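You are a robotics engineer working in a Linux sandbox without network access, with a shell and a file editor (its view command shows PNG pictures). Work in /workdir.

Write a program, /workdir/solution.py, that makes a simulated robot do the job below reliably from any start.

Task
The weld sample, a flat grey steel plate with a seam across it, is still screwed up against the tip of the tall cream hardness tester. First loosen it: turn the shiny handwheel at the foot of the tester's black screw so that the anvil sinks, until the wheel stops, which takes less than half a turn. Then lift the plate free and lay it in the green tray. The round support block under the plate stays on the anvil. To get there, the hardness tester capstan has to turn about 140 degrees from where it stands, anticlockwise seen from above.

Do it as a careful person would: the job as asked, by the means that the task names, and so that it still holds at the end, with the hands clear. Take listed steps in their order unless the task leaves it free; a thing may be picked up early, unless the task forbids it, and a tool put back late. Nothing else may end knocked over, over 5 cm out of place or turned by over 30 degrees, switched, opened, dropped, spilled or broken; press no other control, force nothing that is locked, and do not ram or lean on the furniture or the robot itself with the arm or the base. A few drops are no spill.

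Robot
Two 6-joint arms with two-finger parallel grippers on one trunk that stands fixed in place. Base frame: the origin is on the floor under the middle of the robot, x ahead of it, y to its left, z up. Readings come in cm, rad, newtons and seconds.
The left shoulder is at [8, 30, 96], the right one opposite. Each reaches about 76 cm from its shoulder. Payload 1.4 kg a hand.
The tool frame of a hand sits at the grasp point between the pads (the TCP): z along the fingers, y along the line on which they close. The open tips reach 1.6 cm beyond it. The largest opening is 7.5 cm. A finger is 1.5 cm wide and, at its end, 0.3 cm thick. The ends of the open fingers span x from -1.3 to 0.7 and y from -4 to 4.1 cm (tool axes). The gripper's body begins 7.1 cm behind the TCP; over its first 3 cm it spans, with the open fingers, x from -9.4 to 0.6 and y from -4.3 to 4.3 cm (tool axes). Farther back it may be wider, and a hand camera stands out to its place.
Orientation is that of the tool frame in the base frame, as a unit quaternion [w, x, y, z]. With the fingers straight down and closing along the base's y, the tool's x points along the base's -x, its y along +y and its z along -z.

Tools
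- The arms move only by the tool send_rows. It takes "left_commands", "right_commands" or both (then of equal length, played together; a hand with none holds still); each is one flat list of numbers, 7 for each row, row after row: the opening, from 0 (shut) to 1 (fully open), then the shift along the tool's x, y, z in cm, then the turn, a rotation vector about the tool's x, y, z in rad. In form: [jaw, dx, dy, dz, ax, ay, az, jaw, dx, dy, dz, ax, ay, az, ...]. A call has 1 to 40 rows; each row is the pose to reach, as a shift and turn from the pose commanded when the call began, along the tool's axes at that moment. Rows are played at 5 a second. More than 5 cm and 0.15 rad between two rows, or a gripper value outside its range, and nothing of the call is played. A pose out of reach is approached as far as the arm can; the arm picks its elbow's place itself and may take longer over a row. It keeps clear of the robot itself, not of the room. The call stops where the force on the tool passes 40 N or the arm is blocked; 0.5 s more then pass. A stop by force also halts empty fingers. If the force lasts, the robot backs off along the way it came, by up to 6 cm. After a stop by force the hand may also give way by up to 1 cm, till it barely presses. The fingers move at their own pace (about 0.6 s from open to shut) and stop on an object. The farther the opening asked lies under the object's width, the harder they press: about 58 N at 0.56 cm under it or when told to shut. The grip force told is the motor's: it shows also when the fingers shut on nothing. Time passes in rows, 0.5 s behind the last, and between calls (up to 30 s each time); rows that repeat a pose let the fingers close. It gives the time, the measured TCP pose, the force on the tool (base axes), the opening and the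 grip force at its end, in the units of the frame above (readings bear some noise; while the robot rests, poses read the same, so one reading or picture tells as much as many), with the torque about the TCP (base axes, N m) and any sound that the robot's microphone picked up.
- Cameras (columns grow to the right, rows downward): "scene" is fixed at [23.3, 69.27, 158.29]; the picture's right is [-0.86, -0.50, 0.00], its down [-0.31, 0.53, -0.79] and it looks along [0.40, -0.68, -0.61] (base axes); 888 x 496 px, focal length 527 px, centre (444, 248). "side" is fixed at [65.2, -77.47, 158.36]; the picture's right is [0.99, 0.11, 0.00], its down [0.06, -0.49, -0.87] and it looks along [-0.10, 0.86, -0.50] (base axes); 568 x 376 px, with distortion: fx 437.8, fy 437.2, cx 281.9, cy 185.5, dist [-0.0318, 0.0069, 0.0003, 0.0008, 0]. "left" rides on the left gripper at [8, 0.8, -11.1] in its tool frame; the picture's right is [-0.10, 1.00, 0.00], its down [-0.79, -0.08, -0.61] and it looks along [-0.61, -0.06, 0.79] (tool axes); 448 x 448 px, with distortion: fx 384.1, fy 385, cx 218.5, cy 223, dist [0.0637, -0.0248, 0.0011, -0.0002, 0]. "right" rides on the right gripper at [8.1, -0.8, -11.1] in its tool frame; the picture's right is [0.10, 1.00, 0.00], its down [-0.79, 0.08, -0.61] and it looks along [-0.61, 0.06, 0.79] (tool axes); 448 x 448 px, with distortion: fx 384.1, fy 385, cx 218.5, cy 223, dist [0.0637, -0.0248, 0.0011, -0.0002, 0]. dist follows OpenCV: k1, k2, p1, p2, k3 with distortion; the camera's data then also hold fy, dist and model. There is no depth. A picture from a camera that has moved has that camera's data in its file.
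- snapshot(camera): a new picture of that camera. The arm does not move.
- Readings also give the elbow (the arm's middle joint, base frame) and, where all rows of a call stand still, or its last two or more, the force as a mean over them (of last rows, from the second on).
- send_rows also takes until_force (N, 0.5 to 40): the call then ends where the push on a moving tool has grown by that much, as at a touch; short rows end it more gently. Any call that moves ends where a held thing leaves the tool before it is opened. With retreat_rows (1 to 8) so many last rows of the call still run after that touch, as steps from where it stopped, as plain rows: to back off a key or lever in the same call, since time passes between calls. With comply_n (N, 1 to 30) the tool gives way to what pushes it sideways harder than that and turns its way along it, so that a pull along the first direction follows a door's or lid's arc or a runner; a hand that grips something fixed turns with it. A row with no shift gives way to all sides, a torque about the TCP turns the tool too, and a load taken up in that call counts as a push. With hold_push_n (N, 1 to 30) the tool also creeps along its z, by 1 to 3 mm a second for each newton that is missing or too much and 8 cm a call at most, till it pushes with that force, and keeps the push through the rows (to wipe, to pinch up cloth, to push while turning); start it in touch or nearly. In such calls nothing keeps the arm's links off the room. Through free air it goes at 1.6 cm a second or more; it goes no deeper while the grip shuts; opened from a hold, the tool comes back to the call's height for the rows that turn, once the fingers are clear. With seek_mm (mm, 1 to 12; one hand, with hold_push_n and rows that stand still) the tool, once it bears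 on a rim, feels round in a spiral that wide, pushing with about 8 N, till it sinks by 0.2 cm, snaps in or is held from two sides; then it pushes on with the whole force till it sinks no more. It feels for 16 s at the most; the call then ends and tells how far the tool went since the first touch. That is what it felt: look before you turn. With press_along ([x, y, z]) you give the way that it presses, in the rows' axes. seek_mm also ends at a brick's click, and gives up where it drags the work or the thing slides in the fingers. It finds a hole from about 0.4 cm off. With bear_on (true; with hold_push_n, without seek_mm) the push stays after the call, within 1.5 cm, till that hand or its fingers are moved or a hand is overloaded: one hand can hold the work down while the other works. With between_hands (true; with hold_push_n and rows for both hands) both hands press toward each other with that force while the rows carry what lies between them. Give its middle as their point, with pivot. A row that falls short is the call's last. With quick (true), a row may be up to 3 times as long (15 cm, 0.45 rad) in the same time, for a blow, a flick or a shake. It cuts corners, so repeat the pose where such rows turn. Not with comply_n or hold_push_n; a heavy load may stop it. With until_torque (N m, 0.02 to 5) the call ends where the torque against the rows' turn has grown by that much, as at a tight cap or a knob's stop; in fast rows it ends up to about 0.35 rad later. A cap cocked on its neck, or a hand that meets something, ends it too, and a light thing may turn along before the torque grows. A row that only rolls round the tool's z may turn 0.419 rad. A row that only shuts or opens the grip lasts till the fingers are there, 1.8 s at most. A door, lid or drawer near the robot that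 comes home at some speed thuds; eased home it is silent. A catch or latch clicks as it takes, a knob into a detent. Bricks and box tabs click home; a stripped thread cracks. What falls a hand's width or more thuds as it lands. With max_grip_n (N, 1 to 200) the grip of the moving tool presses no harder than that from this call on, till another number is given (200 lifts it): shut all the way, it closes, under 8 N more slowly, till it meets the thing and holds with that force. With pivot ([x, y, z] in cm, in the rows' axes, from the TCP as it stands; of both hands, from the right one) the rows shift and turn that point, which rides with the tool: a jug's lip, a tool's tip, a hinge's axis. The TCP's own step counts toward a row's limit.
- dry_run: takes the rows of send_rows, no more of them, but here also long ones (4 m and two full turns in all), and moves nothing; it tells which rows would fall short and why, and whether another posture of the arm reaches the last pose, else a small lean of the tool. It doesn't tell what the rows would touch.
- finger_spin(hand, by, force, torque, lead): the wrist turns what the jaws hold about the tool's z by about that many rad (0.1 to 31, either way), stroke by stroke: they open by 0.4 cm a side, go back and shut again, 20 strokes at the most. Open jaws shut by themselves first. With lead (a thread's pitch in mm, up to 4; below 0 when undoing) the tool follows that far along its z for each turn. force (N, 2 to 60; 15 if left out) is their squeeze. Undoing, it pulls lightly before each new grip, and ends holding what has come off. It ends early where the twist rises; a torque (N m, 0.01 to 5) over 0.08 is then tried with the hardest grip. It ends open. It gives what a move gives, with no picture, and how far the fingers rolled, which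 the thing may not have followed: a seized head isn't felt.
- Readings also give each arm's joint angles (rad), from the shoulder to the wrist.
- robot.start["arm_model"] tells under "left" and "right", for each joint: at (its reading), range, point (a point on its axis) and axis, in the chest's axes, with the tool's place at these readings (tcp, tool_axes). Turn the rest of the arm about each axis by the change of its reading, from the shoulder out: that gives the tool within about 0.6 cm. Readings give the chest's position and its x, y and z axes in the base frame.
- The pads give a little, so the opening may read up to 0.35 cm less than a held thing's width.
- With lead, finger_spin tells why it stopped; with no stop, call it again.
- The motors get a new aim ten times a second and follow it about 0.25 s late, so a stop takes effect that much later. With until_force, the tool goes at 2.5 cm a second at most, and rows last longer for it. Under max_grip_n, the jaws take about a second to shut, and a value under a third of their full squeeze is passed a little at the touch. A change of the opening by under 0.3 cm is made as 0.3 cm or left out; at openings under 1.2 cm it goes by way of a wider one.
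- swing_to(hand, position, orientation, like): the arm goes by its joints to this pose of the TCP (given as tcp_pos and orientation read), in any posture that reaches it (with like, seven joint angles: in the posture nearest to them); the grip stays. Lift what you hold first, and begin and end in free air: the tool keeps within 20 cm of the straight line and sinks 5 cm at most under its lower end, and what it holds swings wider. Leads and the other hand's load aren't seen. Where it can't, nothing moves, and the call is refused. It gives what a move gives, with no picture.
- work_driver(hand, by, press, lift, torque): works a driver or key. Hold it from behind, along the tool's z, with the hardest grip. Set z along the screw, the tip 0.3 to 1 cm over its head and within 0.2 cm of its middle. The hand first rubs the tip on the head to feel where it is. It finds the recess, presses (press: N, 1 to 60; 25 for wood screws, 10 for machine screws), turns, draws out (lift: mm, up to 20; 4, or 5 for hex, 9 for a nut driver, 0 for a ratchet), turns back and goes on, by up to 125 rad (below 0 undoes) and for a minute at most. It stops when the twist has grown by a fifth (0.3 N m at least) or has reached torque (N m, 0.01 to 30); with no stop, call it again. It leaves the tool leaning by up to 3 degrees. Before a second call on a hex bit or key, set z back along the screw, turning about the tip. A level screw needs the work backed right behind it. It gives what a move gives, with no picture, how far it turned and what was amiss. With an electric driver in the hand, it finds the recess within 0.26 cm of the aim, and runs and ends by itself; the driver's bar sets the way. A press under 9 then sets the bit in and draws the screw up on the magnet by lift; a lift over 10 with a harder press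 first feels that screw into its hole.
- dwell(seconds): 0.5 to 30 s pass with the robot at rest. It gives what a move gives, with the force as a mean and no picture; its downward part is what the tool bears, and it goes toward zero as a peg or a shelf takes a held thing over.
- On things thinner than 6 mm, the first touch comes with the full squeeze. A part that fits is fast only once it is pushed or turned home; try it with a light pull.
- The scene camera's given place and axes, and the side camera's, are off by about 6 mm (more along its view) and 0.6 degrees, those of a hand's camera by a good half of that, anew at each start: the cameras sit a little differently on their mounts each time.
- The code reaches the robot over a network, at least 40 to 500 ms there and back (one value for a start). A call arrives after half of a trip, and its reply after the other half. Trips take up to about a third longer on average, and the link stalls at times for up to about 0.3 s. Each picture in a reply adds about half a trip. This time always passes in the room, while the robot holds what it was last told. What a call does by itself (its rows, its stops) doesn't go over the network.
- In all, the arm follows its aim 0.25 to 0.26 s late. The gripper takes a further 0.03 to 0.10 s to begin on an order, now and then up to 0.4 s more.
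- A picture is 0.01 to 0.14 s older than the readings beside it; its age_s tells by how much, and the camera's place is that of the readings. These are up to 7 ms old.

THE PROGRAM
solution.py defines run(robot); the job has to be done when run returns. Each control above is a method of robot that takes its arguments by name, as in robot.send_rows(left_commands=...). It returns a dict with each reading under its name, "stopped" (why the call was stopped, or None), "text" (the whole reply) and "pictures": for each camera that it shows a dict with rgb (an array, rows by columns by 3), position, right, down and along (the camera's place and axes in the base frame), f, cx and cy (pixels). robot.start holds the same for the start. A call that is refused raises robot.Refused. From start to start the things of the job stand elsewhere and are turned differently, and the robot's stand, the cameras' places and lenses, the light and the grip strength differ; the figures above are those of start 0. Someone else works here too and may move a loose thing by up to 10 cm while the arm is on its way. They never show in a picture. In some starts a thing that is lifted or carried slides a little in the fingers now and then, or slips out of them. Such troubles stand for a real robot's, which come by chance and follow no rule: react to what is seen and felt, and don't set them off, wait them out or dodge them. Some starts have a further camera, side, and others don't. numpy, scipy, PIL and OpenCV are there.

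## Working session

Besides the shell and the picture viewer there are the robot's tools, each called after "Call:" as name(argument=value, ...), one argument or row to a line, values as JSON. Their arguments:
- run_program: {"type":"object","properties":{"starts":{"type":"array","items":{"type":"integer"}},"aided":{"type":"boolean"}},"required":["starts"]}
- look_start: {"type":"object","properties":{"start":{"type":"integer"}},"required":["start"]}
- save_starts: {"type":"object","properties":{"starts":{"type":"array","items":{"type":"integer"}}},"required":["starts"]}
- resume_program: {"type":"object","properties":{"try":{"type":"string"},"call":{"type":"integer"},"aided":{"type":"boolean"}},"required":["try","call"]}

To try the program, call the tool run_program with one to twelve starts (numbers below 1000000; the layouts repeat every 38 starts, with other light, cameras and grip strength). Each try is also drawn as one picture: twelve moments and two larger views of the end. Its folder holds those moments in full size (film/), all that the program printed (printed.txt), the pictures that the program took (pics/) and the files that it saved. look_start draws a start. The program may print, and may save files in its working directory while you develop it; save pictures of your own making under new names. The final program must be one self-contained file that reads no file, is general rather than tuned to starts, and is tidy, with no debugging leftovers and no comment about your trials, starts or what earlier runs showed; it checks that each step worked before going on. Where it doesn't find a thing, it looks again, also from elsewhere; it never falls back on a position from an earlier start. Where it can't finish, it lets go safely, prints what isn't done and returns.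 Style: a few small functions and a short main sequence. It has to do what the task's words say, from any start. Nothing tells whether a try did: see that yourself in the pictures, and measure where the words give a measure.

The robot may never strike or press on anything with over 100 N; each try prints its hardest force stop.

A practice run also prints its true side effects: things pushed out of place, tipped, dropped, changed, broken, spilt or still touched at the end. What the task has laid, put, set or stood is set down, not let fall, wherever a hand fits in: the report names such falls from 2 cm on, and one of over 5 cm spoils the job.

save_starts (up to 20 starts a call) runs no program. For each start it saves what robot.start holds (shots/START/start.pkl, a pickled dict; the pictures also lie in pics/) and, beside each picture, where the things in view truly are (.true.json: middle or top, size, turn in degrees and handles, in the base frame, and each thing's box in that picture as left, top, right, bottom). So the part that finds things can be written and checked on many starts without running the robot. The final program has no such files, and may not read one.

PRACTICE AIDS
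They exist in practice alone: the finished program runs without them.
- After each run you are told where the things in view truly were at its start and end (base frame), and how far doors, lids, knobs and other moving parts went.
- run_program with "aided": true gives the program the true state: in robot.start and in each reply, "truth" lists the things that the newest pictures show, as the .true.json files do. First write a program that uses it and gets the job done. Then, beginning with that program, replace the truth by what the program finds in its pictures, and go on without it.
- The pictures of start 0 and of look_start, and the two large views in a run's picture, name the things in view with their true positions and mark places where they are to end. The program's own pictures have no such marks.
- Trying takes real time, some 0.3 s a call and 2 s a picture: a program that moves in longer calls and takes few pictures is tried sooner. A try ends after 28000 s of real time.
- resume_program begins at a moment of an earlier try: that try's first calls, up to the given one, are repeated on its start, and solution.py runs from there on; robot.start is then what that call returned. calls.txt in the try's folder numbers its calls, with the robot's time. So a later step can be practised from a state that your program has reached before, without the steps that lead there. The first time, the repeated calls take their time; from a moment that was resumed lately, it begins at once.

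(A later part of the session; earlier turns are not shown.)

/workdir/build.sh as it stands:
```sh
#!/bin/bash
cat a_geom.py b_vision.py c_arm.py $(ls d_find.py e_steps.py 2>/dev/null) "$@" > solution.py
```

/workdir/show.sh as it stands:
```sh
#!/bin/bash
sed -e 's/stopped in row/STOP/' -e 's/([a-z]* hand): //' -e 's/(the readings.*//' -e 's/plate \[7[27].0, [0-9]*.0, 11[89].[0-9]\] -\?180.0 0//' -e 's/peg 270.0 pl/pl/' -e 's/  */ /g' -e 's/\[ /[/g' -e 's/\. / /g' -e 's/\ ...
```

Call:
run_program(
  starts=[50,39,81,88,90,91,41,46],
  aided=true,
)

```text
start 50: the program ran to its end; ended at 225 s after 132 calls; force stops 0; side effects: none; picture: runs/038_start50/film.png
truly, at the start (base frame, cm): hardness tester capstan middle [79.1, 20.1, 100.2], turned to 140.4 degrees (shut 0.0, open 1260.0); weld sample middle [77.0, 20.0, 119.2], turned -180.0 degrees; tested tray inside top [61.9, -14.8, 86.4], turned 179.0 degrees; spring plunger middle [61.2, -31.6, 87.8], turned -90.0 degrees; red plunger pin middle [61.2, -31.6, 90.4], slid to -0.0 (shut 0.0, open 1.8); spring plunger middle [61.2, -24.6, 87.8], turned -90.0 degrees; blue plunger pin middle [61.2, -24.6, 90.4], slid to -0.0 (shut 0.0, open 1.8); spring plunger middle [61.2, -38.6, 87.8], turned -90.0 degrees; yellow plunger pin middle [61.2, -38.6, 90.4], slid to -0.0 (shut 0.0, open 1.8); tested tray middle [61.9, -14.8, 89.0], turned 179.0 degrees; rubber test block middle [61.2, -57.0, 87.2], turned -90.0 degrees; hardness test block middle [69.7, -5.6, 87.5], turned -90.0 degrees; rubber test block middle [61.2, -64.5, 87.2], turned -90.0 degrees
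truly, at the end (base frame, cm): hardness tester capstan middle [79.2, 19.9, 100.2], turned to -0.0 degrees (shut 0.0, open 1260.0); weld sample middle [62.2, -15.1, 87.2], turned 179.0 degrees; tested tray inside top [61.9, -14.8, 86.4], turned 179.0 degrees; yellow plunger pin middle [61.2, -38.6, 90.4], slid to -0.0 (shut 0.0, open 1.8); red plunger pin middle [61.2, -31.6, 90.4], slid to -0.0 (shut 0.0, open 1.8); spring plunger middle [61.2, -38.6, 87.8], turned -90.0 degrees; spring plunger middle [61.2, -31.6, 87.8], turned -90.0 degrees; blue plunger pin middle [61.2, -24.6, 90.4], slid to -0.0 (shut 0.0, open 1.8); spring plunger middle [61.2, -24.6, 87.8], turned -90.0 degrees; rubber test block middle [61.2, -57.0, 87.2], turned -90.0 degrees; tested tray middle [61.9, -14.8, 89.0], turned 179.0 degrees; rubber test block middle [61.2, -64.5, 87.2], turned -90.0 degrees
truly, parts that move: hardness tester capstan turns from 0 (shut) to 1260 (open) degrees: 140.4 at the start, -0 to 140.4 on the way, -0 at the end; red plunger pin slides from 0 (shut) to 18 (open) mm: -0 at the start, -0 to -0 on the way, -0 at the end; blue plunger pin slides from 0 (shut) to 18 (open) mm: -0 at the start, -0 to -0 on the way, -0 at the end; yellow plunger pin slides from 0 (shut) to 18 (open) mm: -0 at the start, -0 to -0 on the way, -0 at the end; hardness tester power button slides from 0 (shut) to 3 (open) mm: -0 at the start, -0 to -0 on the way, -0 at the end; hardness tester anvil slides from 0 (shut) to 35 (open) mm: 3.9 at the start, 0 to 3.9 on the way, -0 at the end; hardness tester indenter slides from 0 (shut) to 6 (open) mm: -0 at the start, -0 to -0 on the way, -0 at the end; hardness tester start button slides from 0 (shut) to 3 (open) mm: -0 at the start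, -0 to -0 on the way, -0 at the end

start 39: the program ran to its end; ended at 187 s after 95 calls; force stops 0; side effects: none; picture: runs/038_start39/film.png
truly, at the start (base frame, cm): hardness tester capstan middle [74.1, 5.1, 100.2], turned to 140.4 degrees (shut 0.0, open 1260.0); weld sample middle [72.0, 5.0, 119.2], turned -180.0 degrees; tested tray inside top [56.9, -39.2, 86.4], turned 179.0 degrees; tested tray middle [56.9, -39.2, 89.0], turned 179.0 degrees; hardness test block middle [64.7, -30.0, 87.5], turned -90.0 degrees; spring plunger middle [56.2, -49.0, 87.8], turned -90.0 degrees; blue plunger pin middle [56.2, -49.0, 90.4], slid to -0.0 (shut 0.0, open 1.8); spring plunger middle [56.2, -56.0, 87.8], turned -90.0 degrees; red plunger pin middle [56.2, -56.0, 90.4], slid to -0.0 (shut 0.0, open 1.8); hardness test block middle [73.2, -30.0, 87.5], turned -90.0 degrees; spring plunger middle [56.2, -63.0, 87.8], turned -90.0 degrees; yellow plunger pin middle [56.2, -63.0, 90.4], slid to -0.0 (shut 0.0, open 1.8)
truly, at the end (base frame, cm): hardness tester capstan middle [74.2, 4.9, 100.2], turned to -0.0 degrees (shut 0.0, open 1260.0); weld sample middle [56.9, -39.1, 87.2], turned 178.0 degrees; tested tray inside top [56.9, -39.2, 86.4], turned 179.0 degrees; tested tray middle [56.9, -39.2, 89.0], turned 179.0 degrees; blue plunger pin middle [56.2, -49.0, 90.4], slid to -0.0 (shut 0.0, open 1.8); spring plunger middle [56.2, -49.0, 87.8], turned -90.0 degrees; red plunger pin middle [56.2, -56.0, 90.4], slid to -0.0 (shut 0.0, open 1.8); spring plunger middle [56.2, -56.0, 87.8], turned -90.0 degrees; hardness test block middle [64.7, -30.0, 87.5], turned -90.0 degrees; yellow plunger pin middle [56.2, -63.0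, 90.4], slid to -0.0 (shut 0.0, open 1.8); spring plunger middle [56.2, -63.0, 87.8], turned -90.0 degrees; hardness test block middle [73.2, -30.0, 87.5], turned -90.0 degrees
truly, parts that move: hardness tester capstan turns from 0 (shut) to 1260 (open) degrees: 140.4 at the start, -0 to 140.4 on the way, -0 at the end; blue plunger pin slides from 0 (shut) to 18 (open) mm: -0 at the start, -0 to -0 on the way, -0 at the end; red plunger pin slides from 0 (shut) to 18 (open) mm: -0 at the start, -0 to -0 on the way, -0 at the end; yellow plunger pin slides from 0 (shut) to 18 (open) mm: -0 at the start, -0 to -0 on the way, -0 at the end; hardness tester anvil slides from 0 (shut) to 35 (open) mm: 3.9 at the start, -0 to 3.9 on the way, -0 at the end; hardness tester power button slides from 0 (shut) to 3 (open) mm: -0 at the start, -0 to -0 on the way, -0 at the end; hardness tester start button slides from 0 (shut) to 3 (open) mm: -0 at the start, -0 to -0 on the way, -0 at the end; hardness tester indenter slides from 0 (shut) to 6 (open) mm: -0 at the start, -0 to -0 on the way, -0 at the end

start 81: the program ran to its end; ended at 167 s after 88 calls; force stops 0; side effects: none; picture: runs/038_start81/film.png
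truly, at the start (base frame, cm): hardness tester capstan middle [79.1, 20.1, 100.2], turned to 140.4 degrees (shut 0.0, open 1260.0); weld sample middle [77.0, 20.0, 119.2], turned -180.0 degrees; tested tray inside top [56.1, -13.7, 86.4], turned 90.0 degrees; spring plunger middle [61.2, -28.9, 87.8], turned -90.0 degrees; blue plunger pin middle [61.2, -28.9, 90.4], slid to -0.0 (shut 0.0, open 1.8); spring plunger middle [61.2, -35.9, 87.8], turned -90.0 degrees; red plunger pin middle [61.2, -35.9, 90.4], slid to -0.0 (shut 0.0, open 1.8); tested tray middle [56.1, -13.7, 89.0], turned 90.0 degrees; spring plunger middle [61.2, -42.9, 87.8], turned -90.0 degrees; rubber test block middle [61.2, -57.0, 87.2], turned -90.0 degrees; hardness test block middle [69.7, -9.9, 87.5], turned -90.0 degrees; rubber test block middle [61.2, -64.5, 87.2], turned -90.0 degrees; hardness test block middle [78.2, -9.9, 87.5], turned -90.0 degrees
truly, at the end (base frame, cm): hardness tester capstan middle [79.2, 19.9, 100.2], turned to -0.0 degrees (shut 0.0, open 1260.0); weld sample middle [56.4, -14.7, 87.2], turned -91.0 degrees; tested tray inside top [56.1, -13.7, 86.4], turned 91.0 degrees; red plunger pin middle [61.2, -35.9, 90.4], slid to -0.0 (shut 0.0, open 1.8); yellow plunger pin middle [61.2, -42.9, 90.4], slid to -0.0 (shut 0.0, open 1.8); blue plunger pin middle [61.2, -28.9, 90.4], slid to -0.0 (shut 0.0, open 1.8); spring plunger middle [61.2, -35.9, 87.8], turned -90.0 degrees; spring plunger middle [61.2, -42.9, 87.8], turned -90.0 degrees; spring plunger middle [61.2, -28.9, 87.8], turned -90.0 degrees; tested tray middle [56.1, -13.7, 89.0], turned 91.0 degrees; rubber test block middle [61.2, -57.0, 87.2], turned -90.0 degrees; rubber test block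 middle [61.2, -64.5, 87.2], turned -90.0 degrees
truly, parts that move: hardness tester capstan turns from 0 (shut) to 1260 (open) degrees: 140.4 at the start, -0 to 140.4 on the way, -0 at the end; blue plunger pin slides from 0 (shut) to 18 (open) mm: -0 at the start, -0 to -0 on the way, -0 at the end; red plunger pin slides from 0 (shut) to 18 (open) mm: -0 at the start, -0 to -0 on the way, -0 at the end; hardness tester anvil slides from 0 (shut) to 35 (open) mm: 3.9 at the start, -0 to 3.9 on the way, -0 at the end; hardness tester indenter slides from 0 (shut) to 6 (open) mm: -0 at the start, -0 to -0 on the way, -0 at the end; hardness tester power button slides from 0 (shut) to 3 (open) mm: -0 at the start, -0 to -0 on the way, -0 at the end; hardness tester start button slides from 0 (shut) to 3 (open) mm: -0 at the start, -0 to -0 on the way, -0 at the end; yellow plunger pin slides from 0 (shut) to 18 (open) mm: -0 at the start, -0 to -0 on the way, -0 at the end

start 88: the program ran to its end; ended at 159 s after 93 calls; force stops 1, the hardest at 40 N; side effects: none; picture: runs/038_start88/film.png
truly, at the start (base frame, cm): hardness tester capstan middle [79.1, 20.1, 100.2], turned to 140.4 degrees (shut 0.0, open 1260.0); weld sample middle [77.0, 20.0, 119.2], turned -180.0 degrees; tested tray inside top [61.9, -14.8, 86.4], turned 179.0 degrees; spring plunger middle [61.2, -31.6, 87.8], turned -90.0 degrees; red plunger pin middle [61.2, -31.6, 90.4], slid to -0.0 (shut 0.0, open 1.8); spring plunger middle [61.2, -24.6, 87.8], turned -90.0 degrees; blue plunger pin middle [61.2, -24.6, 90.4], slid to -0.0 (shut 0.0, open 1.8); spring plunger middle [61.2, -38.6, 87.8], turned -90.0 degrees; yellow plunger pin middle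 [61.2, -38.6, 90.4], slid to -0.0 (shut 0.0, open 1.8); tested tray middle [61.9, -14.8, 89.0], turned 179.0 degrees; rubber test block middle [61.2, -57.0, 87.2], turned -90.0 degrees; hardness test block middle [69.7, -5.6, 87.5], turned -90.0 degrees
truly, at the end (base frame, cm): hardness tester capstan middle [79.2, 19.9, 100.2], turned to -0.0 degrees (shut 0.0, open 1260.0); weld sample middle [61.7, -15.9, 87.2], turned 175.0 degrees; tested tray inside top [61.7, -15.3, 86.4], turned -179.0 degrees; yellow plunger pin middle [61.2, -38.6, 90.4], slid to -0.0 (shut 0.0, open 1.8); red plunger pin middle [61.2, -31.6, 90.4], slid to -0.0 (shut 0.0, open 1.8); spring plunger middle [61.2, -38.6, 87.8], turned -90.0 degrees; spring plunger middle [61.2, -31.6, 87.8], turned -90.0 degrees; blue plunger pin middle [61.2, -24.6, 90.4], slid to -0.0 (shut 0.0, open 1.8); spring plunger middle [61.2, -24.6, 87.8], turned -90.0 degrees; tested tray middle [61.7, -15.3, 89.0], turned -179.0 degrees; rubber test block middle [61.2, -57.0, 87.2], turned -90.0 degrees
truly, parts that move: hardness tester capstan turns from 0 (shut) to 1260 (open) degrees: 140.4 at the start, -0 to 140.4 on the way, -0 at the end; red plunger pin slides from 0 (shut) to 18 (open) mm: -0 at the start, -0 to -0 on the way, -0 at the end; blue plunger pin slides from 0 (shut) to 18 (open) mm: -0 at the start, -0 to -0 on the way, -0 at the end; yellow plunger pin slides from 0 (shut) to 18 (open) mm: -0 at the start, -0 to -0 on the way, -0 at the end; hardness tester power button slides from 0 (shut) to 3 (open) mm: -0 at the start, -0 to -0 on the way, -0 at the end; hardness tester anvil slides from 0 (shut) to 35 (open) mm: 3.9 at the start, -0 to 3.9 on the way, -0 at the end; hardness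 tester indenter slides from 0 (shut) to 6 (open) mm: -0 at the start, -0 to -0 on the way, -0 at the end; hardness tester start button slides from 0 (shut) to 3 (open) mm: -0 at the start, -0 to -0 on the way, -0 at the end

start 90: the program ran to its end; ended at 156 s after 99 calls; force stops 0; side effects: none; picture: runs/038_start90/film.png
truly, at the start (base frame, cm): hardness tester capstan middle [79.1, 20.1, 100.2], turned to 140.4 degrees (shut 0.0, open 1260.0); weld sample middle [77.0, 20.0, 119.2], turned -180.0 degrees; tested tray inside top [61.9, -20.2, 86.4], turned 179.0 degrees; spring plunger middle [61.2, -30.0, 87.8], turned -90.0 degrees; blue plunger pin middle [61.2, -30.0, 90.4], slid to -0.0 (shut 0.0, open 1.8); spring plunger middle [61.2, -37.0, 87.8], turned -90.0 degrees; red plunger pin middle [61.2, -37.0, 90.4], slid to -0.0 (shut 0.0, open 1.8); tested tray middle [61.9, -20.2, 89.0], turned 179.0 degrees; spring plunger middle [61.2, -44.0, 87.8], turned -90.0 degrees; yellow plunger pin middle [61.2, -44.0, 90.4], slid to -0.0 (shut 0.0, open 1.8); rubber test block middle [61.2, -57.0, 87.2], turned -90.0 degrees; hardness test block middle [69.7, -11.0, 87.5], turned -90.0 degrees; rubber test block middle [61.2, -64.5, 87.2], turned -90.0 degrees; hardness test block middle [78.2, -11.0, 87.5], turned -90.0 degrees
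truly, at the end (base frame, cm): hardness tester capstan middle [79.2, 19.9, 100.2], turned to -0.0 degrees (shut 0.0, open 1260.0); weld sample middle [63.3, -20.1, 87.2], turned 176.0 degrees; tested tray inside top [61.9, -19.9, 86.4], turned 178.0 degrees; red plunger pin middle [61.2, -37.0, 90.4], slid to -0.0 (shut 0.0, open 1.8); blue plunger pin middle [61.2, -30.0, 90.4], slid to -0.0 (shut 0.0, open 1.8); yellow plunger pin middle [61.2, -44.0, 90.4], slid to -0.0 (shut 0.0, open 1.8); spring plunger middle [61.2, -37.0, 87.8], turned -90.0 degrees; spring plunger middle [61.2, -30.0, 87.8], turned -90.0 degrees; spring plunger middle [61.2, -44.0, 87.8], turned -90.0 degrees; tested tray middle [61.9, -19.9, 89.0], turned 178.0 degrees; rubber test block middle [61.2, -57.0, 87.2], turned -90.0 degrees; rubber test block middle [61.2, -64.5, 87.2], turned -90.0 degrees
truly, parts that move: hardness tester capstan turns from 0 (shut) to 1260 (open) degrees: 140.4 at the start, -0 to 140.4 on the way, -0 at the end; blue plunger pin slides from 0 (shut) to 18 (open) mm: -0 at the start, -0 to -0 on the way, -0 at the end; red plunger pin slides from 0 (shut) to 18 (open) mm: -0 at the start, -0 to -0 on the way, -0 at the end; yellow plunger pin slides from 0 (shut) to 18 (open) mm: -0 at the start, -0 to -0 on the way, -0 at the end; hardness tester anvil slides from 0 (shut) to 35 (open) mm: 3.9 at the start, -0 to 3.9 on the way, -0 at the end; hardness tester power button slides from 0 (shut) to 3 (open) mm: -0 at the start, -0 to -0 on the way, -0 at the end; hardness tester start button slides from 0 (shut) to 3 (open) mm: -0 at the start, -0 to -0 on the way, -0 at the end; hardness tester indenter slides from 0 (shut) to 6 (open) mm: -0 at the start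, -0 to -0 on the way, -0 at the end

start 91: the program ran to its end; ended at 147 s after 89 calls; force stops 0; side effects: none; picture: runs/038_start91/film.png
truly, at the start (base frame, cm): hardness tester capstan middle [79.1, 20.1, 100.2], turned to 140.4 degrees (shut 0.0, open 1260.0); weld sample middle [77.0, 20.0, 119.2], turned -180.0 degrees; tested tray inside top [61.9, -20.1, 86.4], turned 179.0 degrees; spring plunger middle [61.2, -29.9, 87.8], turned -90.0 degrees; blue plunger pin middle [61.2, -29.9, 90.4], slid to -0.0 (shut 0.0, open 1.8); spring plunger middle [61.2, -36.9, 87.8], turned -90.0 degrees; red plunger pin middle [61.2, -36.9, 90.4], slid to -0.0 (shut 0.0, open 1.8); tested tray middle [61.9, -20.1, 89.0], turned 179.0 degrees; spring plunger middle [61.2, -43.9, 87.8], turned -90.0 degrees; hardness test block middle [69.7, -10.9, 87.5], turned -90.0 degrees; rubber test block middle [61.2, -64.5, 87.2], turned -90.0 degrees; hardness test block middle [78.2, -10.9, 87.5], turned -90.0 degrees
truly, at the end (base frame, cm): hardness tester capstan middle [79.2, 19.9, 100.2], turned to -0.0 degrees (shut 0.0, open 1260.0); weld sample middle [62.5, -19.9, 87.2], turned 173.0 degrees; tested tray inside top [62.0, -19.9, 86.4], turned 179.0 degrees; red plunger pin middle [61.2, -36.9, 90.4], slid to -0.0 (shut 0.0, open 1.8); blue plunger pin middle [61.2, -29.9, 90.4], slid to -0.0 (shut 0.0, open 1.8); yellow plunger pin middle [61.2, -43.9, 90.4], slid to -0.0 (shut 0.0, open 1.8); spring plunger middle [61.2, -36.9, 87.8], turned -90.0 degrees; spring plunger middle [61.2, -29.9, 87.8], turned -90.0 degrees; spring plunger middle [61.2, -43.9, 87.8], turned -90.0 degrees; tested tray middle [62.0, -19.9,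 89.0], turned 179.0 degrees; rubber test block middle [61.2, -64.5, 87.2], turned -90.0 degrees
truly, parts that move: hardness tester capstan turns from 0 (shut) to 1260 (open) degrees: 140.4 at the start, -0 to 140.4 on the way, -0 at the end; blue plunger pin slides from 0 (shut) to 18 (open) mm: -0 at the start, -0 to -0 on the way, -0 at the end; red plunger pin slides from 0 (shut) to 18 (open) mm: -0 at the start, -0 to -0 on the way, -0 at the end; hardness tester anvil slides from 0 (shut) to 35 (open) mm: 3.9 at the start, -0 to 3.9 on the way, -0 at the end; hardness tester power button slides from 0 (shut) to 3 (open) mm: -0 at the start, -0 to -0 on the way, -0 at the end; hardness tester start button slides from 0 (shut) to 3 (open) mm: -0 at the start, -0 to -0 on the way, -0 at the end; hardness tester indenter slides from 0 (shut) to 6 (open) mm: -0 at the start, -0 to -0 on the way, -0 at the end; spring tester power button slides from 0 (shut) to 3 (open) mm: -0 at the start, -0 to -0 on the way, -0 at the end

start 41: the program ran to its end; ended at 153 s after 87 calls; force stops 0; side effects: none; picture: runs/038_start41/film.png
truly, at the start (base frame, cm): hardness tester capstan middle [74.1, 25.1, 100.2], turned to 140.4 degrees (shut 0.0, open 1260.0); weld sample middle [72.0, 25.0, 119.2], turned -180.0 degrees; tested tray inside top [56.9, -19.6, 86.4], turned 179.0 degrees; spring plunger middle [56.2, -29.4, 87.8], turned -90.0 degrees; blue plunger pin middle [56.2, -29.4, 90.4], slid to -0.0 (shut 0.0, open 1.8); spring plunger middle [56.2, -36.4, 87.8], turned -90.0 degrees; red plunger pin middle [56.2, -36.4, 90.4], slid to -0.0 (shut 0.0, open 1.8); tested tray middle [56.9, -19.6, 89.0], turned 179.0 degrees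; spring plunger middle [56.2, -43.4, 87.8], turned -90.0 degrees; yellow plunger pin middle [56.2, -43.4, 90.4], slid to -0.0 (shut 0.0, open 1.8); rubber test block middle [56.2, -52.0, 87.2], turned -90.0 degrees; hardness test block middle [64.7, -10.4, 87.5], turned -90.0 degrees; hardness test block middle [73.2, -10.4, 87.5], turned -90.0 degrees; hardness tester anvil middle [74.2, 25.0, 108.3], slid to 0.39 (shut 0.0, open 3.5); spring tester zero button middle [78.4, -27.0, 107.8], slid to -0.0 (shut 0.0, open 0.3); spring tester power button middle [78.4, -22.8, 107.5], slid to -0.0 (shut 0.0, open 0.3)
truly, at the end (base frame, cm): hardness tester capstan middle [74.2, 24.9, 100.2], turned to -0.0 degrees (shut 0.0, open 1260.0); weld sample middle [57.1, -20.5, 87.2], turned -179.0 degrees; tested tray inside top [56.8, -20.1, 86.4], turned -179.0 degrees; red plunger pin middle [56.2, -36.4, 90.4], slid to -0.0 (shut 0.0, open 1.8); blue plunger pin middle [56.2, -29.4, 90.4], slid to -0.0 (shut 0.0, open 1.8); yellow plunger pin middle [56.2, -43.4, 90.4], slid to -0.0 (shut 0.0, open 1.8); spring plunger middle [56.2, -36.4, 87.8], turned -90.0 degrees; spring plunger middle [56.2, -29.4, 87.8], turned -90.0 degrees; spring plunger middle [56.2, -43.4, 87.8], turned -90.0 degrees; tested tray middle [56.8, -20.1, 89.0], turned -179.0 degrees; rubber test block middle [56.2, -52.0, 87.2], turned -90.0 degrees; rubber test block middle [56.2, -59.5, 87.2], turned -90.0 degrees; rubber test block middle [56.2, -67.0, 87.2], turned -90.0 degrees; hardness tester anvil middle [74.2, 25.0, 107.9], slid to -0.0 (shut 0.0, open 3.5); hardness test block middle [64.7, -10.4, 87.5], turned -90.0 degrees; hardness test block middle [74.2, 25.0, 116.5], turned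 180.0 degrees
truly, parts that move: hardness tester capstan turns from 0 (shut) to 1260 (open) degrees: 140.4 at the start, -0 to 140.4 on the way, -0 at the end; blue plunger pin slides from 0 (shut) to 18 (open) mm: -0 at the start, -0 to -0 on the way, -0 at the end; red plunger pin slides from 0 (shut) to 18 (open) mm: -0 at the start, -0 to -0 on the way, -0 at the end; yellow plunger pin slides from 0 (shut) to 18 (open) mm: -0 at the start, -0 to -0 on the way, -0 at the end; hardness tester anvil slides from 0 (shut) to 35 (open) mm: 3.9 at the start, 0 to 3.9 on the way, -0 at the end; spring tester zero button slides from 0 (shut) to 3 (open) mm: -0 at the start, -0 to -0 on the way, -0 at the end; spring tester power button slides from 0 (shut) to 3 (open) mm: -0 at the start, -0 to -0 on the way, -0 at the end; hardness tester indenter slides from 0 (shut) to 6 (open) mm: -0 at the start, -0 to -0 on the way, -0 at the end

start 46: the program ran to its end; ended at 161 s after 93 calls; force stops 0; side effects: none; picture: runs/038_start46/film.png
truly, at the start (base frame, cm): hardness tester capstan middle [74.1, 15.1, 100.2], turned to 140.4 degrees (shut 0.0, open 1260.0); weld sample middle [72.0, 15.0, 119.2], turned -180.0 degrees; tested tray inside top [56.9, -19.6, 86.4], turned 179.0 degrees; spring plunger middle [56.2, -29.4, 87.8], turned -90.0 degrees; blue plunger pin middle [56.2, -29.4, 90.4], slid to -0.0 (shut 0.0, open 1.8); spring plunger middle [56.2, -36.4, 87.8], turned -90.0 degrees; red plunger pin middle [56.2, -36.4, 90.4], slid to -0.0 (shut 0.0, open 1.8); tested tray middle [56.9, -19.6, 89.0], turned 179.0 degrees; spring plunger middle [56.2, -43.4, 87.8], turned -90.0 degrees; yellow plunger pin middle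 [56.2, -43.4, 90.4], slid to -0.0 (shut 0.0, open 1.8); hardness test block middle [64.7, -10.4, 87.5], turned -90.0 degrees; rubber test block middle [56.2, -62.0, 87.2], turned -90.0 degrees; hardness test block middle [73.2, -10.4, 87.5], turned -90.0 degrees; hardness tester anvil middle [74.2, 15.0, 108.3], slid to 0.39 (shut 0.0, open 3.5); spring tester power button middle [78.4, -32.8, 107.5], slid to -0.0 (shut 0.0, open 0.3); spring tester zero button middle [78.4, -37.0, 107.8], slid to -0.0 (shut 0.0, open 0.3)
truly, at the end (base frame, cm): hardness tester capstan middle [74.2, 14.9, 100.2], turned to -0.0 degrees (shut 0.0, open 1260.0); weld sample middle [57.8, -19.0, 87.2], turned 176.0 degrees; tested tray inside top [56.9, -19.5, 86.4], turned 178.0 degrees; red plunger pin middle [56.2, -36.4, 90.4], slid to -0.0 (shut 0.0, open 1.8); blue plunger pin middle [56.2, -29.4, 90.4], slid to -0.0 (shut 0.0, open 1.8); yellow plunger pin middle [56.2, -43.4, 90.4], slid to -0.0 (shut 0.0, open 1.8); spring plunger middle [56.2, -36.4, 87.8], turned -90.0 degrees; spring plunger middle [56.2, -29.4, 87.8], turned -90.0 degrees; spring plunger middle [56.2, -43.4, 87.8], turned -90.0 degrees; tested tray middle [56.9, -19.5, 89.0], turned 178.0 degrees; rubber test block middle [56.2, -62.0, 87.2], turned -90.0 degrees; rubber test block middle [56.2, -69.5, 87.2], turned -90.0 degrees; hardness test block middle [64.7, -10.4, 87.5], turned -90.0 degrees
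truly, parts that move: hardness tester capstan turns from 0 (shut) to 1260 (open) degrees: 140.4 at the start, -0 to 140.4 on the way, -0 at the end; blue plunger pin slides from 0 (shut) to 18 (open) mm: -0 at the start, -0 to -0 on the way, -0 at the end; red plunger pin slides from 0 (shut) to 18 (open) mm: -0 at the start, -0 to -0 on the way, -0 at the end; yellow plunger pin slides from 0 (shut) to 18 (open) mm: -0 at the start, -0 to -0 on the way, -0 at the end; hardness tester anvil slides from 0 (shut) to 35 (open) mm: 3.9 at the start, -0 to 3.9 on the way, -0 at the end; spring tester power button slides from 0 (shut) to 3 (open) mm: -0 at the start, -0 to -0 on the way, -0 at the end; spring tester zero button slides from 0 (shut) to 3 (open) mm: -0 at the start, -0 to -0 on the way, -0 at the end; hardness tester indenter slides from 0 (shut) to 6 (open) mm: -0 at the start, -0 to -0 on the way, -0 at the end
```

```bash
cd /workdir && for s in 50 39 81 88 90 91 41 46; do echo "== $s $(grep -h '^PEG' runs/038_start$s/printed.txt | tr '\n' ' ') $(grep -c 'Not done' runs/038_start$s/printed.txt)"; ./show.sh 038_start$s 110 | sed -n '1,/^FOUND tray/p' | grep STOP; done; ./build.sh; cp solution.py final_v2.py; md5sum solution.py; awk 'length>130' solution.py
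```

```text
== 50 PEG 130 true 129.6 PEG 200 true 201.3 PEG 273 true 270.0  0
#28 l7 [76 15.7 102.7] [-8 6 -34] e [-2.9 0.3 -0.7] lag 0.0 F [-4 0 0] w 1.55 sl 0.38 STOP 3 (left): the force
== 39 PEG 130 true 129.6 PEG 199 true 199.4 PEG 268 true 270.0  0
#27 l7 [71.6 2.6 103.6] [-20 4 -35] e [-2.7 0.4 0.3] lag 0.0 F [1 -1 1] w 1.49 sl 0.70 STOP 4 (left): the forc
== 81 PEG 129 true 129.6 PEG 204 true 204.7 PEG 269 true 270.0  0
#25 l7 [75.5 14.1 103.5] [-9 5 -35] e [-2.6 -0.1 0.1] lag 0.0 F [2 -0 1] w 1.46 sl 0.74 STOP 4 (left): the for
== 88 PEG 131 true 129.6 PEG 199 true 200.7 PEG 273 true 270.0  0
#25 l7 [75.8 17 103.7] [-7 2 -35] e [-2.4 -0.5 0.4] lag 0.0 F [-0 -0 0] w 1.51 sl 0.50 STOP 3 (left): the forc
== 90 PEG 130 true 129.6 PEG 203 true 201.0 PEG 274 true 270.0  0
#25 l7 [76.9 14.6 103.1] [-9 6 -35] e [-2.7 -0 -0.3] lag 0.0 F [-6 2 -2] w 1.55 sl 0.49 STOP 4 (left): the for
== 91 PEG 128 true 129.6 PEG 202 true 201.4 PEG 271 true 270.0  0
#25 l7 [75.3 12.5 103.6] [-11 4 -35] e [-2.4 -0.1 0.2] lag 0.0 F [6 -2 2] w 1.49 sl 0.57 STOP 4 (left): the fo
== 41 PEG 130 true 129.6 PEG 203 true 202.9 PEG 274 true 270.0  0
#25 l7 [70.7 18.1 103.6] [-7 3 -35] e [-3 -0.4 0.2] lag 0.0 F [-2 1 0] w 1.49 sl 1.16 STOP 3 (left): the force
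== 46 PEG 128 true 129.6 PEG 211 true 212.8 PEG 269 true 270.0  0
#26 l7 [72.5 7.5 103.6] [-15 4 -35] e [-2.2 0.4 0.2] lag 0.0 F [1 0 1] w 1.46 sl 1.06 STOP 5 (left): the force
1282659932b80ed034cf7eed2b5c28b0  solution.py
```

Call:
run_program(
  starts=[20,21,22,23,24,25],
  aided=false,
)

```text
start 20: the program ran to its end; ended at 148 s after 85 calls; force stops 1, the hardest at 40 N; side effects: none; picture: runs/039_start20/film.png
truly, at the start (base frame, cm): hardness tester capstan middle [74.1, 5.1, 100.2], turned to 140.4 degrees (shut 0.0, open 1260.0); weld sample middle [72.0, 5.0, 119.2], turned -180.0 degrees; tested tray inside top [56.9, -20.8, 86.4], turned 179.0 degrees; spring plunger middle [56.2, -30.6, 87.8], turned -90.0 degrees; blue plunger pin middle [56.2, -30.6, 90.4], slid to -0.0 (shut 0.0, open 1.8); spring plunger middle [56.2, -37.6, 87.8], turned -90.0 degrees; red plunger pin middle [56.2, -37.6, 90.4], slid to -0.0 (shut 0.0, open 1.8); tested tray middle [56.9, -20.8, 89.0], turned 179.0 degrees; spring plunger middle [56.2, -44.6, 87.8], turned -90.0 degrees; yellow plunger pin middle [56.2, -44.6, 90.4], slid to -0.0 (shut 0.0, open 1.8); hardness test block middle [64.7, -11.6, 87.5], turned -90.0 degrees; hardness test block middle [73.2, -11.6, 87.5], turned -90.0 degrees
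truly, at the end (base frame, cm): hardness tester capstan middle [74.2, 4.9, 100.2], turned to -0.0 degrees (shut 0.0, open 1260.0); weld sample middle [56.4, -20.8, 87.2], turned 177.0 degrees; tested tray inside top [56.9, -20.8, 86.4], turned 179.0 degrees; red plunger pin middle [56.2, -37.6, 90.4], slid to -0.0 (shut 0.0, open 1.8); blue plunger pin middle [56.2, -30.6, 90.4], slid to -0.0 (shut 0.0, open 1.8); yellow plunger pin middle [56.2, -44.6, 90.4], slid to -0.0 (shut 0.0, open 1.8); spring plunger middle [56.2, -37.6, 87.8], turned -90.0 degrees; spring plunger middle [56.2, -30.6, 87.8], turned -90.0 degrees; spring plunger middle [56.2, -44.6, 87.8], turned -90.0 degrees; tested tray middle [56.9, -20.8, 89.0], turned 179.0 degrees; hardness test block middle [64.7, -11.6, 87.5], turned -90.0 degrees
truly, parts that move: hardness tester capstan turns from 0 (shut) to 1260 (open) degrees: 140.4 at the start, -0 to 140.4 on the way, -0 at the end; blue plunger pin slides from 0 (shut) to 18 (open) mm: -0 at the start, -0 to -0 on the way, -0 at the end; red plunger pin slides from 0 (shut) to 18 (open) mm: -0 at the start, -0 to -0 on the way, -0 at the end; yellow plunger pin slides from 0 (shut) to 18 (open) mm: -0 at the start, -0 to -0 on the way, -0 at the end; hardness tester anvil slides from 0 (shut) to 35 (open) mm: 3.9 at the start, -0 to 3.9 on the way, -0 at the end; hardness tester indenter slides from 0 (shut) to 6 (open) mm: -0 at the start, -0 to -0 on the way, -0 at the end; hardness tester power button slides from 0 (shut) to 3 (open) mm: -0 at the start, -0 to -0 on the way, -0 at the end; hardness tester start button slides from 0 (shut) to 3 (open) mm: -0 at the start, -0 to -0 on the way, -0 at the end

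start 21: the program ran to its end; ended at 143 s after 81 calls; force stops 0; side effects: none; picture: runs/039_start21/film.png
truly, at the start (base frame, cm): hardness tester capstan middle [74.1, 5.1, 100.2], turned to 140.4 degrees (shut 0.0, open 1260.0); weld sample middle [72.0, 5.0, 119.2], turned -180.0 degrees; tested tray inside top [56.9, -31.3, 86.4], turned 179.0 degrees; tested tray middle [56.9, -31.3, 89.0], turned 179.0 degrees; spring plunger middle [56.2, -41.1, 87.8], turned -90.0 degrees; blue plunger pin middle [56.2, -41.1, 90.4], slid to -0.0 (shut 0.0, open 1.8); spring plunger middle [56.2, -48.1, 87.8], turned -90.0 degrees; red plunger pin middle [56.2, -48.1, 90.4], slid to -0.0 (shut 0.0, open 1.8); hardness test block middle [64.7, -22.1, 87.5], turned -90.0 degrees; hardness test block middle [73.2, -22.1, 87.5], turned -90.0 degrees; spring tester power button middle [78.4, -42.8, 107.5], slid to -0.0 (shut 0.0, open 0.3); rubber test block middle [56.2, -72.0, 87.2], turned -90.0 degrees
truly, at the end (base frame, cm): hardness tester capstan middle [74.2, 4.9, 100.2], turned to -0.0 degrees (shut 0.0, open 1260.0); weld sample middle [57.1, -30.8, 87.2], turned 178.0 degrees; tested tray inside top [56.9, -31.3, 86.4], turned 179.0 degrees; blue plunger pin middle [56.2, -41.1, 90.4], slid to -0.0 (shut 0.0, open 1.8); spring plunger middle [56.2, -41.1, 87.8], turned -90.0 degrees; tested tray middle [56.9, -31.3, 89.0], turned 179.0 degrees; red plunger pin middle [56.2, -48.1, 90.4], slid to -0.0 (shut 0.0, open 1.8); spring plunger middle [56.2, -48.1, 87.8], turned -90.0 degrees; spring plunger middle [56.2, -55.1, 87.8], turned -90.0 degrees; hardness test block middle [64.7, -22.1, 87.5], turned -90.0 degrees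; hardness test block middle [73.2, -22.1, 87.5], turned -90.0 degrees
truly, parts that move: hardness tester capstan turns from 0 (shut) to 1260 (open) degrees: 140.4 at the start, -0 to 140.4 on the way, -0 at the end; blue plunger pin slides from 0 (shut) to 18 (open) mm: -0 at the start, -0 to -0 on the way, -0 at the end; red plunger pin slides from 0 (shut) to 18 (open) mm: -0 at the start, -0 to -0 on the way, -0 at the end; spring tester power button slides from 0 (shut) to 3 (open) mm: -0 at the start, -0 to -0 on the way, -0 at the end; hardness tester anvil slides from 0 (shut) to 35 (open) mm: 3.9 at the start, -0 to 3.9 on the way, -0 at the end; hardness tester indenter slides from 0 (shut) to 6 (open) mm: -0 at the start, -0 to -0 on the way, -0 at the end; hardness tester power button slides from 0 (shut) to 3 (open) mm: -0 at the start, -0 to -0 on the way, -0 at the end; hardness tester start button slides from 0 (shut) to 3 (open) mm: -0 at the start, -0 to -0 on the way, -0 at the end

start 22: the program ran to its end; ended at 25 s after 19 calls; force stops 0; side effects: none; picture: runs/039_start22/film.png
truly, at the start (base frame, cm): hardness tester capstan middle [73.7, -38.2, 100.2], turned to 140.4 degrees (shut 0.0, open 1260.0); weld sample middle [72.1, -36.8, 119.2], turned 135.0 degrees; tested tray inside top [33.5, -54.0, 86.4], turned 134.0 degrees; hardness test block middle [45.6, -53.0, 87.5], turned -135.0 degrees; tested tray middle [33.5, -54.0, 89.0], turned 134.0 degrees; hardness test block middle [51.5, -59.0, 87.5], turned -135.0 degrees; spring plunger middle [26.1, -60.5, 87.8], turned -135.0 degrees; blue plunger pin middle [26.1, -60.5, 90.4], slid to -0.0 (shut 0.0, open 1.8); spring plunger middle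 [21.1, -65.4, 87.8], turned -135.0 degrees; red plunger pin middle [21.1, -65.4, 90.4], slid to -0.0 (shut 0.0, open 1.8); hardness tester anvil middle [73.7, -38.3, 108.3], slid to 0.39 (shut 0.0, open 3.5)
truly, at the end (base frame, cm): hardness tester capstan middle [73.7, -38.2, 100.2], turned to 140.4 degrees (shut 0.0, open 1260.0); weld sample middle [72.1, -36.8, 119.2], turned 135.0 degrees; tested tray inside top [33.5, -54.0, 86.4], turned 134.0 degrees; tested tray middle [33.5, -54.0, 89.0], turned 134.0 degrees; hardness test block middle [45.6, -53.0, 87.5], turned -135.0 degrees; blue plunger pin middle [26.1, -60.5, 90.4], slid to -0.0 (shut 0.0, open 1.8); spring plunger middle [26.1, -60.5, 87.8], turned -135.0 degrees; hardness test block middle [51.5, -59.0, 87.5], turned -135.0 degrees; red plunger pin middle [21.1, -65.4, 90.4], slid to -0.0 (shut 0.0, open 1.8); spring plunger middle [21.1, -65.4, 87.8], turned -135.0 degrees; yellow plunger pin middle [16.2, -70.4, 90.4], slid to -0.0 (shut 0.0, open 1.8); spring tester power button middle [42.8, -75.1, 107.5], slid to -0.0 (shut 0.0, open 0.3); hardness tester anvil middle [73.7, -38.3, 108.3], slid to 0.39 (shut 0.0, open 3.5); spring plunger middle [16.2, -70.4, 87.8], turned -135.0 degrees; spring tester zero button middle [39.9, -78.1, 107.8], slid to -0.0 (shut 0.0, open 0.3); hardness test block middle [73.7, -38.3, 116.9], turned 135.0 degrees
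truly, parts that move: hardness tester capstan turns from 0 (shut) to 1260 (open) degrees: 140.4 at the start, 140.4 to 140.4 on the way, 140.4 at the end; blue plunger pin slides from 0 (shut) to 18 (open) mm: -0 at the start, -0 to -0 on the way, -0 at the end; red plunger pin slides from 0 (shut) to 18 (open) mm: -0 at the start, -0 to -0 on the way, -0 at the end; hardness tester anvil slides from 0 (shut) to 35 (open) mm: 3.9 at the start, 3.9 to 3.9 on the way, 3.9 at the end; hardness tester start button slides from 0 (shut) to 3 (open) mm: -0 at the start, -0 to -0 on the way, -0 at the end; hardness tester indenter slides from 0 (shut) to 6 (open) mm: -0 at the start, -0 to -0 on the way, -0 at the end; hardness tester power button slides from 0 (shut) to 3 (open) mm: -0 at the start, -0 to -0 on the way, -0 at the end; yellow plunger pin slides from 0 (shut) to 18 (open) mm: -0 at the start, -0 to -0 on the way, -0 at the end
Not done: turning the handwheel to its stop, and laying the plate in the tray (the edge of the bench was not found)

start 23: the program ran to its end; ended at 151 s after 86 calls; force stops 0; side effects: none; picture: runs/039_start23/film.png
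truly, at the start (base frame, cm): hardness tester capstan middle [74.1, 5.1, 100.2], turned to 140.4 degrees (shut 0.0, open 1260.0); weld sample middle [72.0, 5.0, 119.2], turned -180.0 degrees; tested tray inside top [56.9, -18.5, 86.4], turned 179.0 degrees; spring plunger middle [56.2, -28.3, 87.8], turned -90.0 degrees; blue plunger pin middle [56.2, -28.3, 90.4], slid to -0.0 (shut 0.0, open 1.8); spring plunger middle [56.2, -35.3, 87.8], turned -90.0 degrees; red plunger pin middle [56.2, -35.3, 90.4], slid to -0.0 (shut 0.0, open 1.8); tested tray middle [56.9, -18.5, 89.0], turned 179.0 degrees; spring plunger middle [56.2, -42.3, 87.8], turned -90.0 degrees; yellow plunger pin middle [56.2, -42.3, 90.4], slid to -0.0 (shut 0.0, open 1.8); hardness test block middle [64.7, -9.3, 87.5], turned -90.0 degrees; hardness test block middle [73.2, -9.3, 87.5], turned -90.0 degrees; spring tester power button middle [78.4, -42.8, 107.5], slid to -0.0 (shut 0.0, open 0.3)
truly, at the end (base frame, cm): hardness tester capstan middle [74.2, 4.9, 100.2], turned to -0.0 degrees (shut 0.0, open 1260.0); weld sample middle [58.3, -19.1, 87.2], turned -178.0 degrees; tested tray inside top [56.9, -18.8, 86.4], turned 180.0 degrees; red plunger pin middle [56.2, -35.3, 90.4], slid to -0.0 (shut 0.0, open 1.8); yellow plunger pin middle [56.2, -42.3, 90.4], slid to -0.0 (shut 0.0, open 1.8); blue plunger pin middle [56.2, -28.3, 90.4], slid to -0.0 (shut 0.0, open 1.8); spring plunger middle [56.2, -35.3, 87.8], turned -90.0 degrees; spring plunger middle [56.2, -42.3, 87.8], turned -90.0 degrees; spring plunger middle [56.2, -28.3, 87.8], turned -90.0 degrees; tested tray middle [56.9, -18.8, 89.0], turned 180.0 degrees; hardness test block middle [64.7, -9.3, 87.5],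 turned -90.0 degrees
truly, parts that move: hardness tester capstan turns from 0 (shut) to 1260 (open) degrees: 140.4 at the start, -0 to 140.4 on the way, -0 at the end; blue plunger pin slides from 0 (shut) to 18 (open) mm: -0 at the start, -0 to -0 on the way, -0 at the end; red plunger pin slides from 0 (shut) to 18 (open) mm: -0 at the start, -0 to -0 on the way, -0 at the end; yellow plunger pin slides from 0 (shut) to 18 (open) mm: -0 at the start, -0 to -0 on the way, -0 at the end; spring tester power button slides from 0 (shut) to 3 (open) mm: -0 at the start, -0 to -0 on the way, -0 at the end; hardness tester anvil slides from 0 (shut) to 35 (open) mm: 3.9 at the start, 0 to 3.9 on the way, -0 at the end; hardness tester indenter slides from 0 (shut) to 6 (open) mm: -0 at the start, -0 to -0 on the way, -0 at the end; hardness tester power button slides from 0 (shut) to 3 (open) mm: -0 at the start, -0 to -0 on the way, -0 at the end

start 24: the program ran to its end; ended at 171 s after 89 calls; force stops 0; side effects: none; picture: runs/039_start24/film.png
truly, at the start (base frame, cm): hardness tester capstan middle [74.1, 5.1, 100.2], turned to 140.4 degrees (shut 0.0, open 1260.0); weld sample middle [72.0, 5.0, 119.2], turned -180.0 degrees; tested tray inside top [60.0, -16.0, 86.4], turned -18.0 degrees; tested tray middle [60.0, -16.0, 89.0], turned -18.0 degrees; spring plunger middle [69.3, -34.0, 87.8], turned -90.0 degrees; blue plunger pin middle [69.3, -34.0, 90.4], slid to -0.0 (shut 0.0, open 1.8); spring plunger middle [69.3, -41.0, 87.8], turned -90.0 degrees; red plunger pin middle [69.3, -41.0, 90.4], slid to -0.0 (shut 0.0, open 1.8); spring plunger middle [69.3, -48.0, 87.8], turned -90.0 degrees; yellow plunger pin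 middle [69.3, -48.0, 90.4], slid to -0.0 (shut 0.0, open 1.8); hardness test block middle [77.8, -15.0, 87.5], turned -90.0 degrees; spring tester power button middle [78.4, -42.8, 107.5], slid to -0.0 (shut 0.0, open 0.3)
truly, at the end (base frame, cm): hardness tester capstan middle [74.2, 4.9, 100.2], turned to -0.0 degrees (shut 0.0, open 1260.0); weld sample middle [60.5, -16.1, 87.2], turned 161.0 degrees; tested tray inside top [60.0, -16.0, 86.4], turned -18.0 degrees; tested tray middle [60.0, -16.0, 89.0], turned -18.0 degrees; blue plunger pin middle [69.3, -34.0, 90.4], slid to -0.0 (shut 0.0, open 1.8); red plunger pin middle [69.3, -41.0, 90.4], slid to -0.0 (shut 0.0, open 1.8); spring plunger middle [69.3, -34.0, 87.8], turned -90.0 degrees; spring plunger middle [69.3, -41.0, 87.8], turned -90.0 degrees; yellow plunger pin middle [69.3, -48.0, 90.4], slid to -0.0 (shut 0.0, open 1.8); spring plunger middle [69.3, -48.0, 87.8], turned -90.0 degrees
truly, parts that move: hardness tester capstan turns from 0 (shut) to 1260 (open) degrees: 140.4 at the start, -0 to 140.4 on the way, -0 at the end; blue plunger pin slides from 0 (shut) to 18 (open) mm: -0 at the start, -0 to -0 on the way, -0 at the end; red plunger pin slides from 0 (shut) to 18 (open) mm: -0 at the start, -0 to -0 on the way, -0 at the end; yellow plunger pin slides from 0 (shut) to 18 (open) mm: -0 at the start, -0 to -0 on the way, -0 at the end; spring tester power button slides from 0 (shut) to 3 (open) mm: -0 at the start, -0 to -0 on the way, -0 at the end; hardness tester anvil slides from 0 (shut) to 35 (open) mm: 3.9 at the start, -0 to 3.9 on the way, -0 at the end; hardness tester indenter slides from 0 (shut) to 6 (open) mm: -0 at the start, -0 to -0 on the way, -0 at the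 end; hardness tester power button slides from 0 (shut) to 3 (open) mm: -0 at the start, -0 to -0 on the way, -0 at the end

start 25: the program ran to its end; ended at 159 s after 83 calls; force stops 0; side effects: none; picture: runs/039_start25/film.png
truly, at the start (base frame, cm): hardness tester capstan middle [74.1, 5.1, 100.2], turned to 140.4 degrees (shut 0.0, open 1260.0); weld sample middle [72.0, 5.0, 119.2], turned -180.0 degrees; tested tray inside top [56.9, -27.2, 86.4], turned 179.0 degrees; tested tray middle [56.9, -27.2, 89.0], turned 179.0 degrees; spring plunger middle [56.2, -37.0, 87.8], turned -90.0 degrees; blue plunger pin middle [56.2, -37.0, 90.4], slid to -0.0 (shut 0.0, open 1.8); spring plunger middle [56.2, -44.0, 87.8], turned -90.0 degrees; hardness test block middle [64.7, -18.0, 87.5], turned -90.0 degrees; hardness test block middle [73.2, -18.0, 87.5], turned -90.0 degrees
truly, at the end (base frame, cm): hardness tester capstan middle [74.2, 4.9, 100.2], turned to -0.0 degrees (shut 0.0, open 1260.0); weld sample middle [57.2, -26.7, 87.2], turned 177.0 degrees; tested tray inside top [56.9, -26.9, 86.4], turned 177.0 degrees; blue plunger pin middle [56.2, -37.0, 90.4], slid to -0.0 (shut 0.0, open 1.8); red plunger pin middle [56.2, -44.0, 90.4], slid to -0.0 (shut 0.0, open 1.8); spring plunger middle [56.2, -37.0, 87.8], turned -90.0 degrees; spring plunger middle [56.2, -44.0, 87.8], turned -90.0 degrees; tested tray middle [56.9, -26.9, 89.0], turned 177.0 degrees; yellow plunger pin middle [56.2, -51.0, 90.4], slid to -0.0 (shut 0.0, open 1.8); spring plunger middle [56.2, -51.0, 87.8], turned -90.0 degrees; hardness test block middle [64.7, -18.0, 87.5], turned -90.0 degrees; rubber test block middle [56.2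, -72.0, 87.2], turned -90.0 degrees
truly, parts that move: hardness tester capstan turns from 0 (shut) to 1260 (open) degrees: 140.4 at the start, -0 to 140.4 on the way, -0 at the end; blue plunger pin slides from 0 (shut) to 18 (open) mm: -0 at the start, -0 to -0 on the way, -0 at the end; hardness tester anvil slides from 0 (shut) to 35 (open) mm: 3.9 at the start, -0 to 3.9 on the way, -0 at the end; hardness tester indenter slides from 0 (shut) to 6 (open) mm: -0 at the start, -0 to -0 on the way, -0 at the end; hardness tester power button slides from 0 (shut) to 3 (open) mm: -0 at the start, -0 to -0 on the way, -0 at the end; hardness tester start button slides from 0 (shut) to 3 (open) mm: -0 at the start, -0 to -0 on the way, -0 at the end; spring tester power button slides from 0 (shut) to 3 (open) mm: -0 at the start, -0 to -0 on the way, -0 at the end; red plunger pin slides from 0 (shut) to 18 (open) mm: -0 at the start, -0 to -0 on the way, -0 at the end
```

```bash
cd /workdir; ls runs/039_start22/pics
```

```text
000_left.json
000_left.png
000_right.json
000_right.png
000_scene.json
000_scene.png
000_side.json
000_side.png
001_scene.json
001_scene.png
002_scene.json
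002_scene.png
003_side.json
003_side.png
005_left.json
005_left.png
007_left.json
007_left.png
010_left.json
010_left.png
014_right.json
014_right.png
016_right.json
016_right.png
019_right.json
019_right.png
```

Call:
save_starts(
  starts=[22,60,98,136,174,20,21,23,24,25],
)

```text
shots/22: start.pkl, pics/000_scene.true.json, pics/000_right.true.json, pics/000_left.true.json, pics/000_side.true.json
shots/60: start.pkl, pics/000_scene.true.json, pics/000_right.true.json, pics/000_left.true.json, pics/000_side.true.json
shots/98: start.pkl, pics/000_scene.true.json, pics/000_right.true.json, pics/000_left.true.json, pics/000_side.true.json
shots/136: start.pkl, pics/000_scene.true.json, pics/000_right.true.json, pics/000_left.true.json, pics/000_side.true.json
shots/174: start.pkl, pics/000_scene.true.json, pics/000_right.true.json, pics/000_left.true.json, pics/000_side.true.json
shots/20: start.pkl, pics/000_scene.true.json, pics/000_right.true.json, pics/000_left.true.json, pics/000_side.true.json
shots/21: start.pkl, pics/000_scene.true.json, pics/000_right.true.json, pics/000_left.true.json, pics/000_side.true.json
shots/23: start.pkl, pics/000_scene.true.json, pics/000_right.true.json, pics/000_left.true.json, pics/000_side.true.json
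shots/24: start.pkl, pics/000_scene.true.json, pics/000_right.true.json, pics/000_left.true.json, pics/000_side.true.json
shots/25: start.pkl, pics/000_scene.true.json, pics/000_right.true.json, pics/000_left.true.json, pics/000_side.true.json
```

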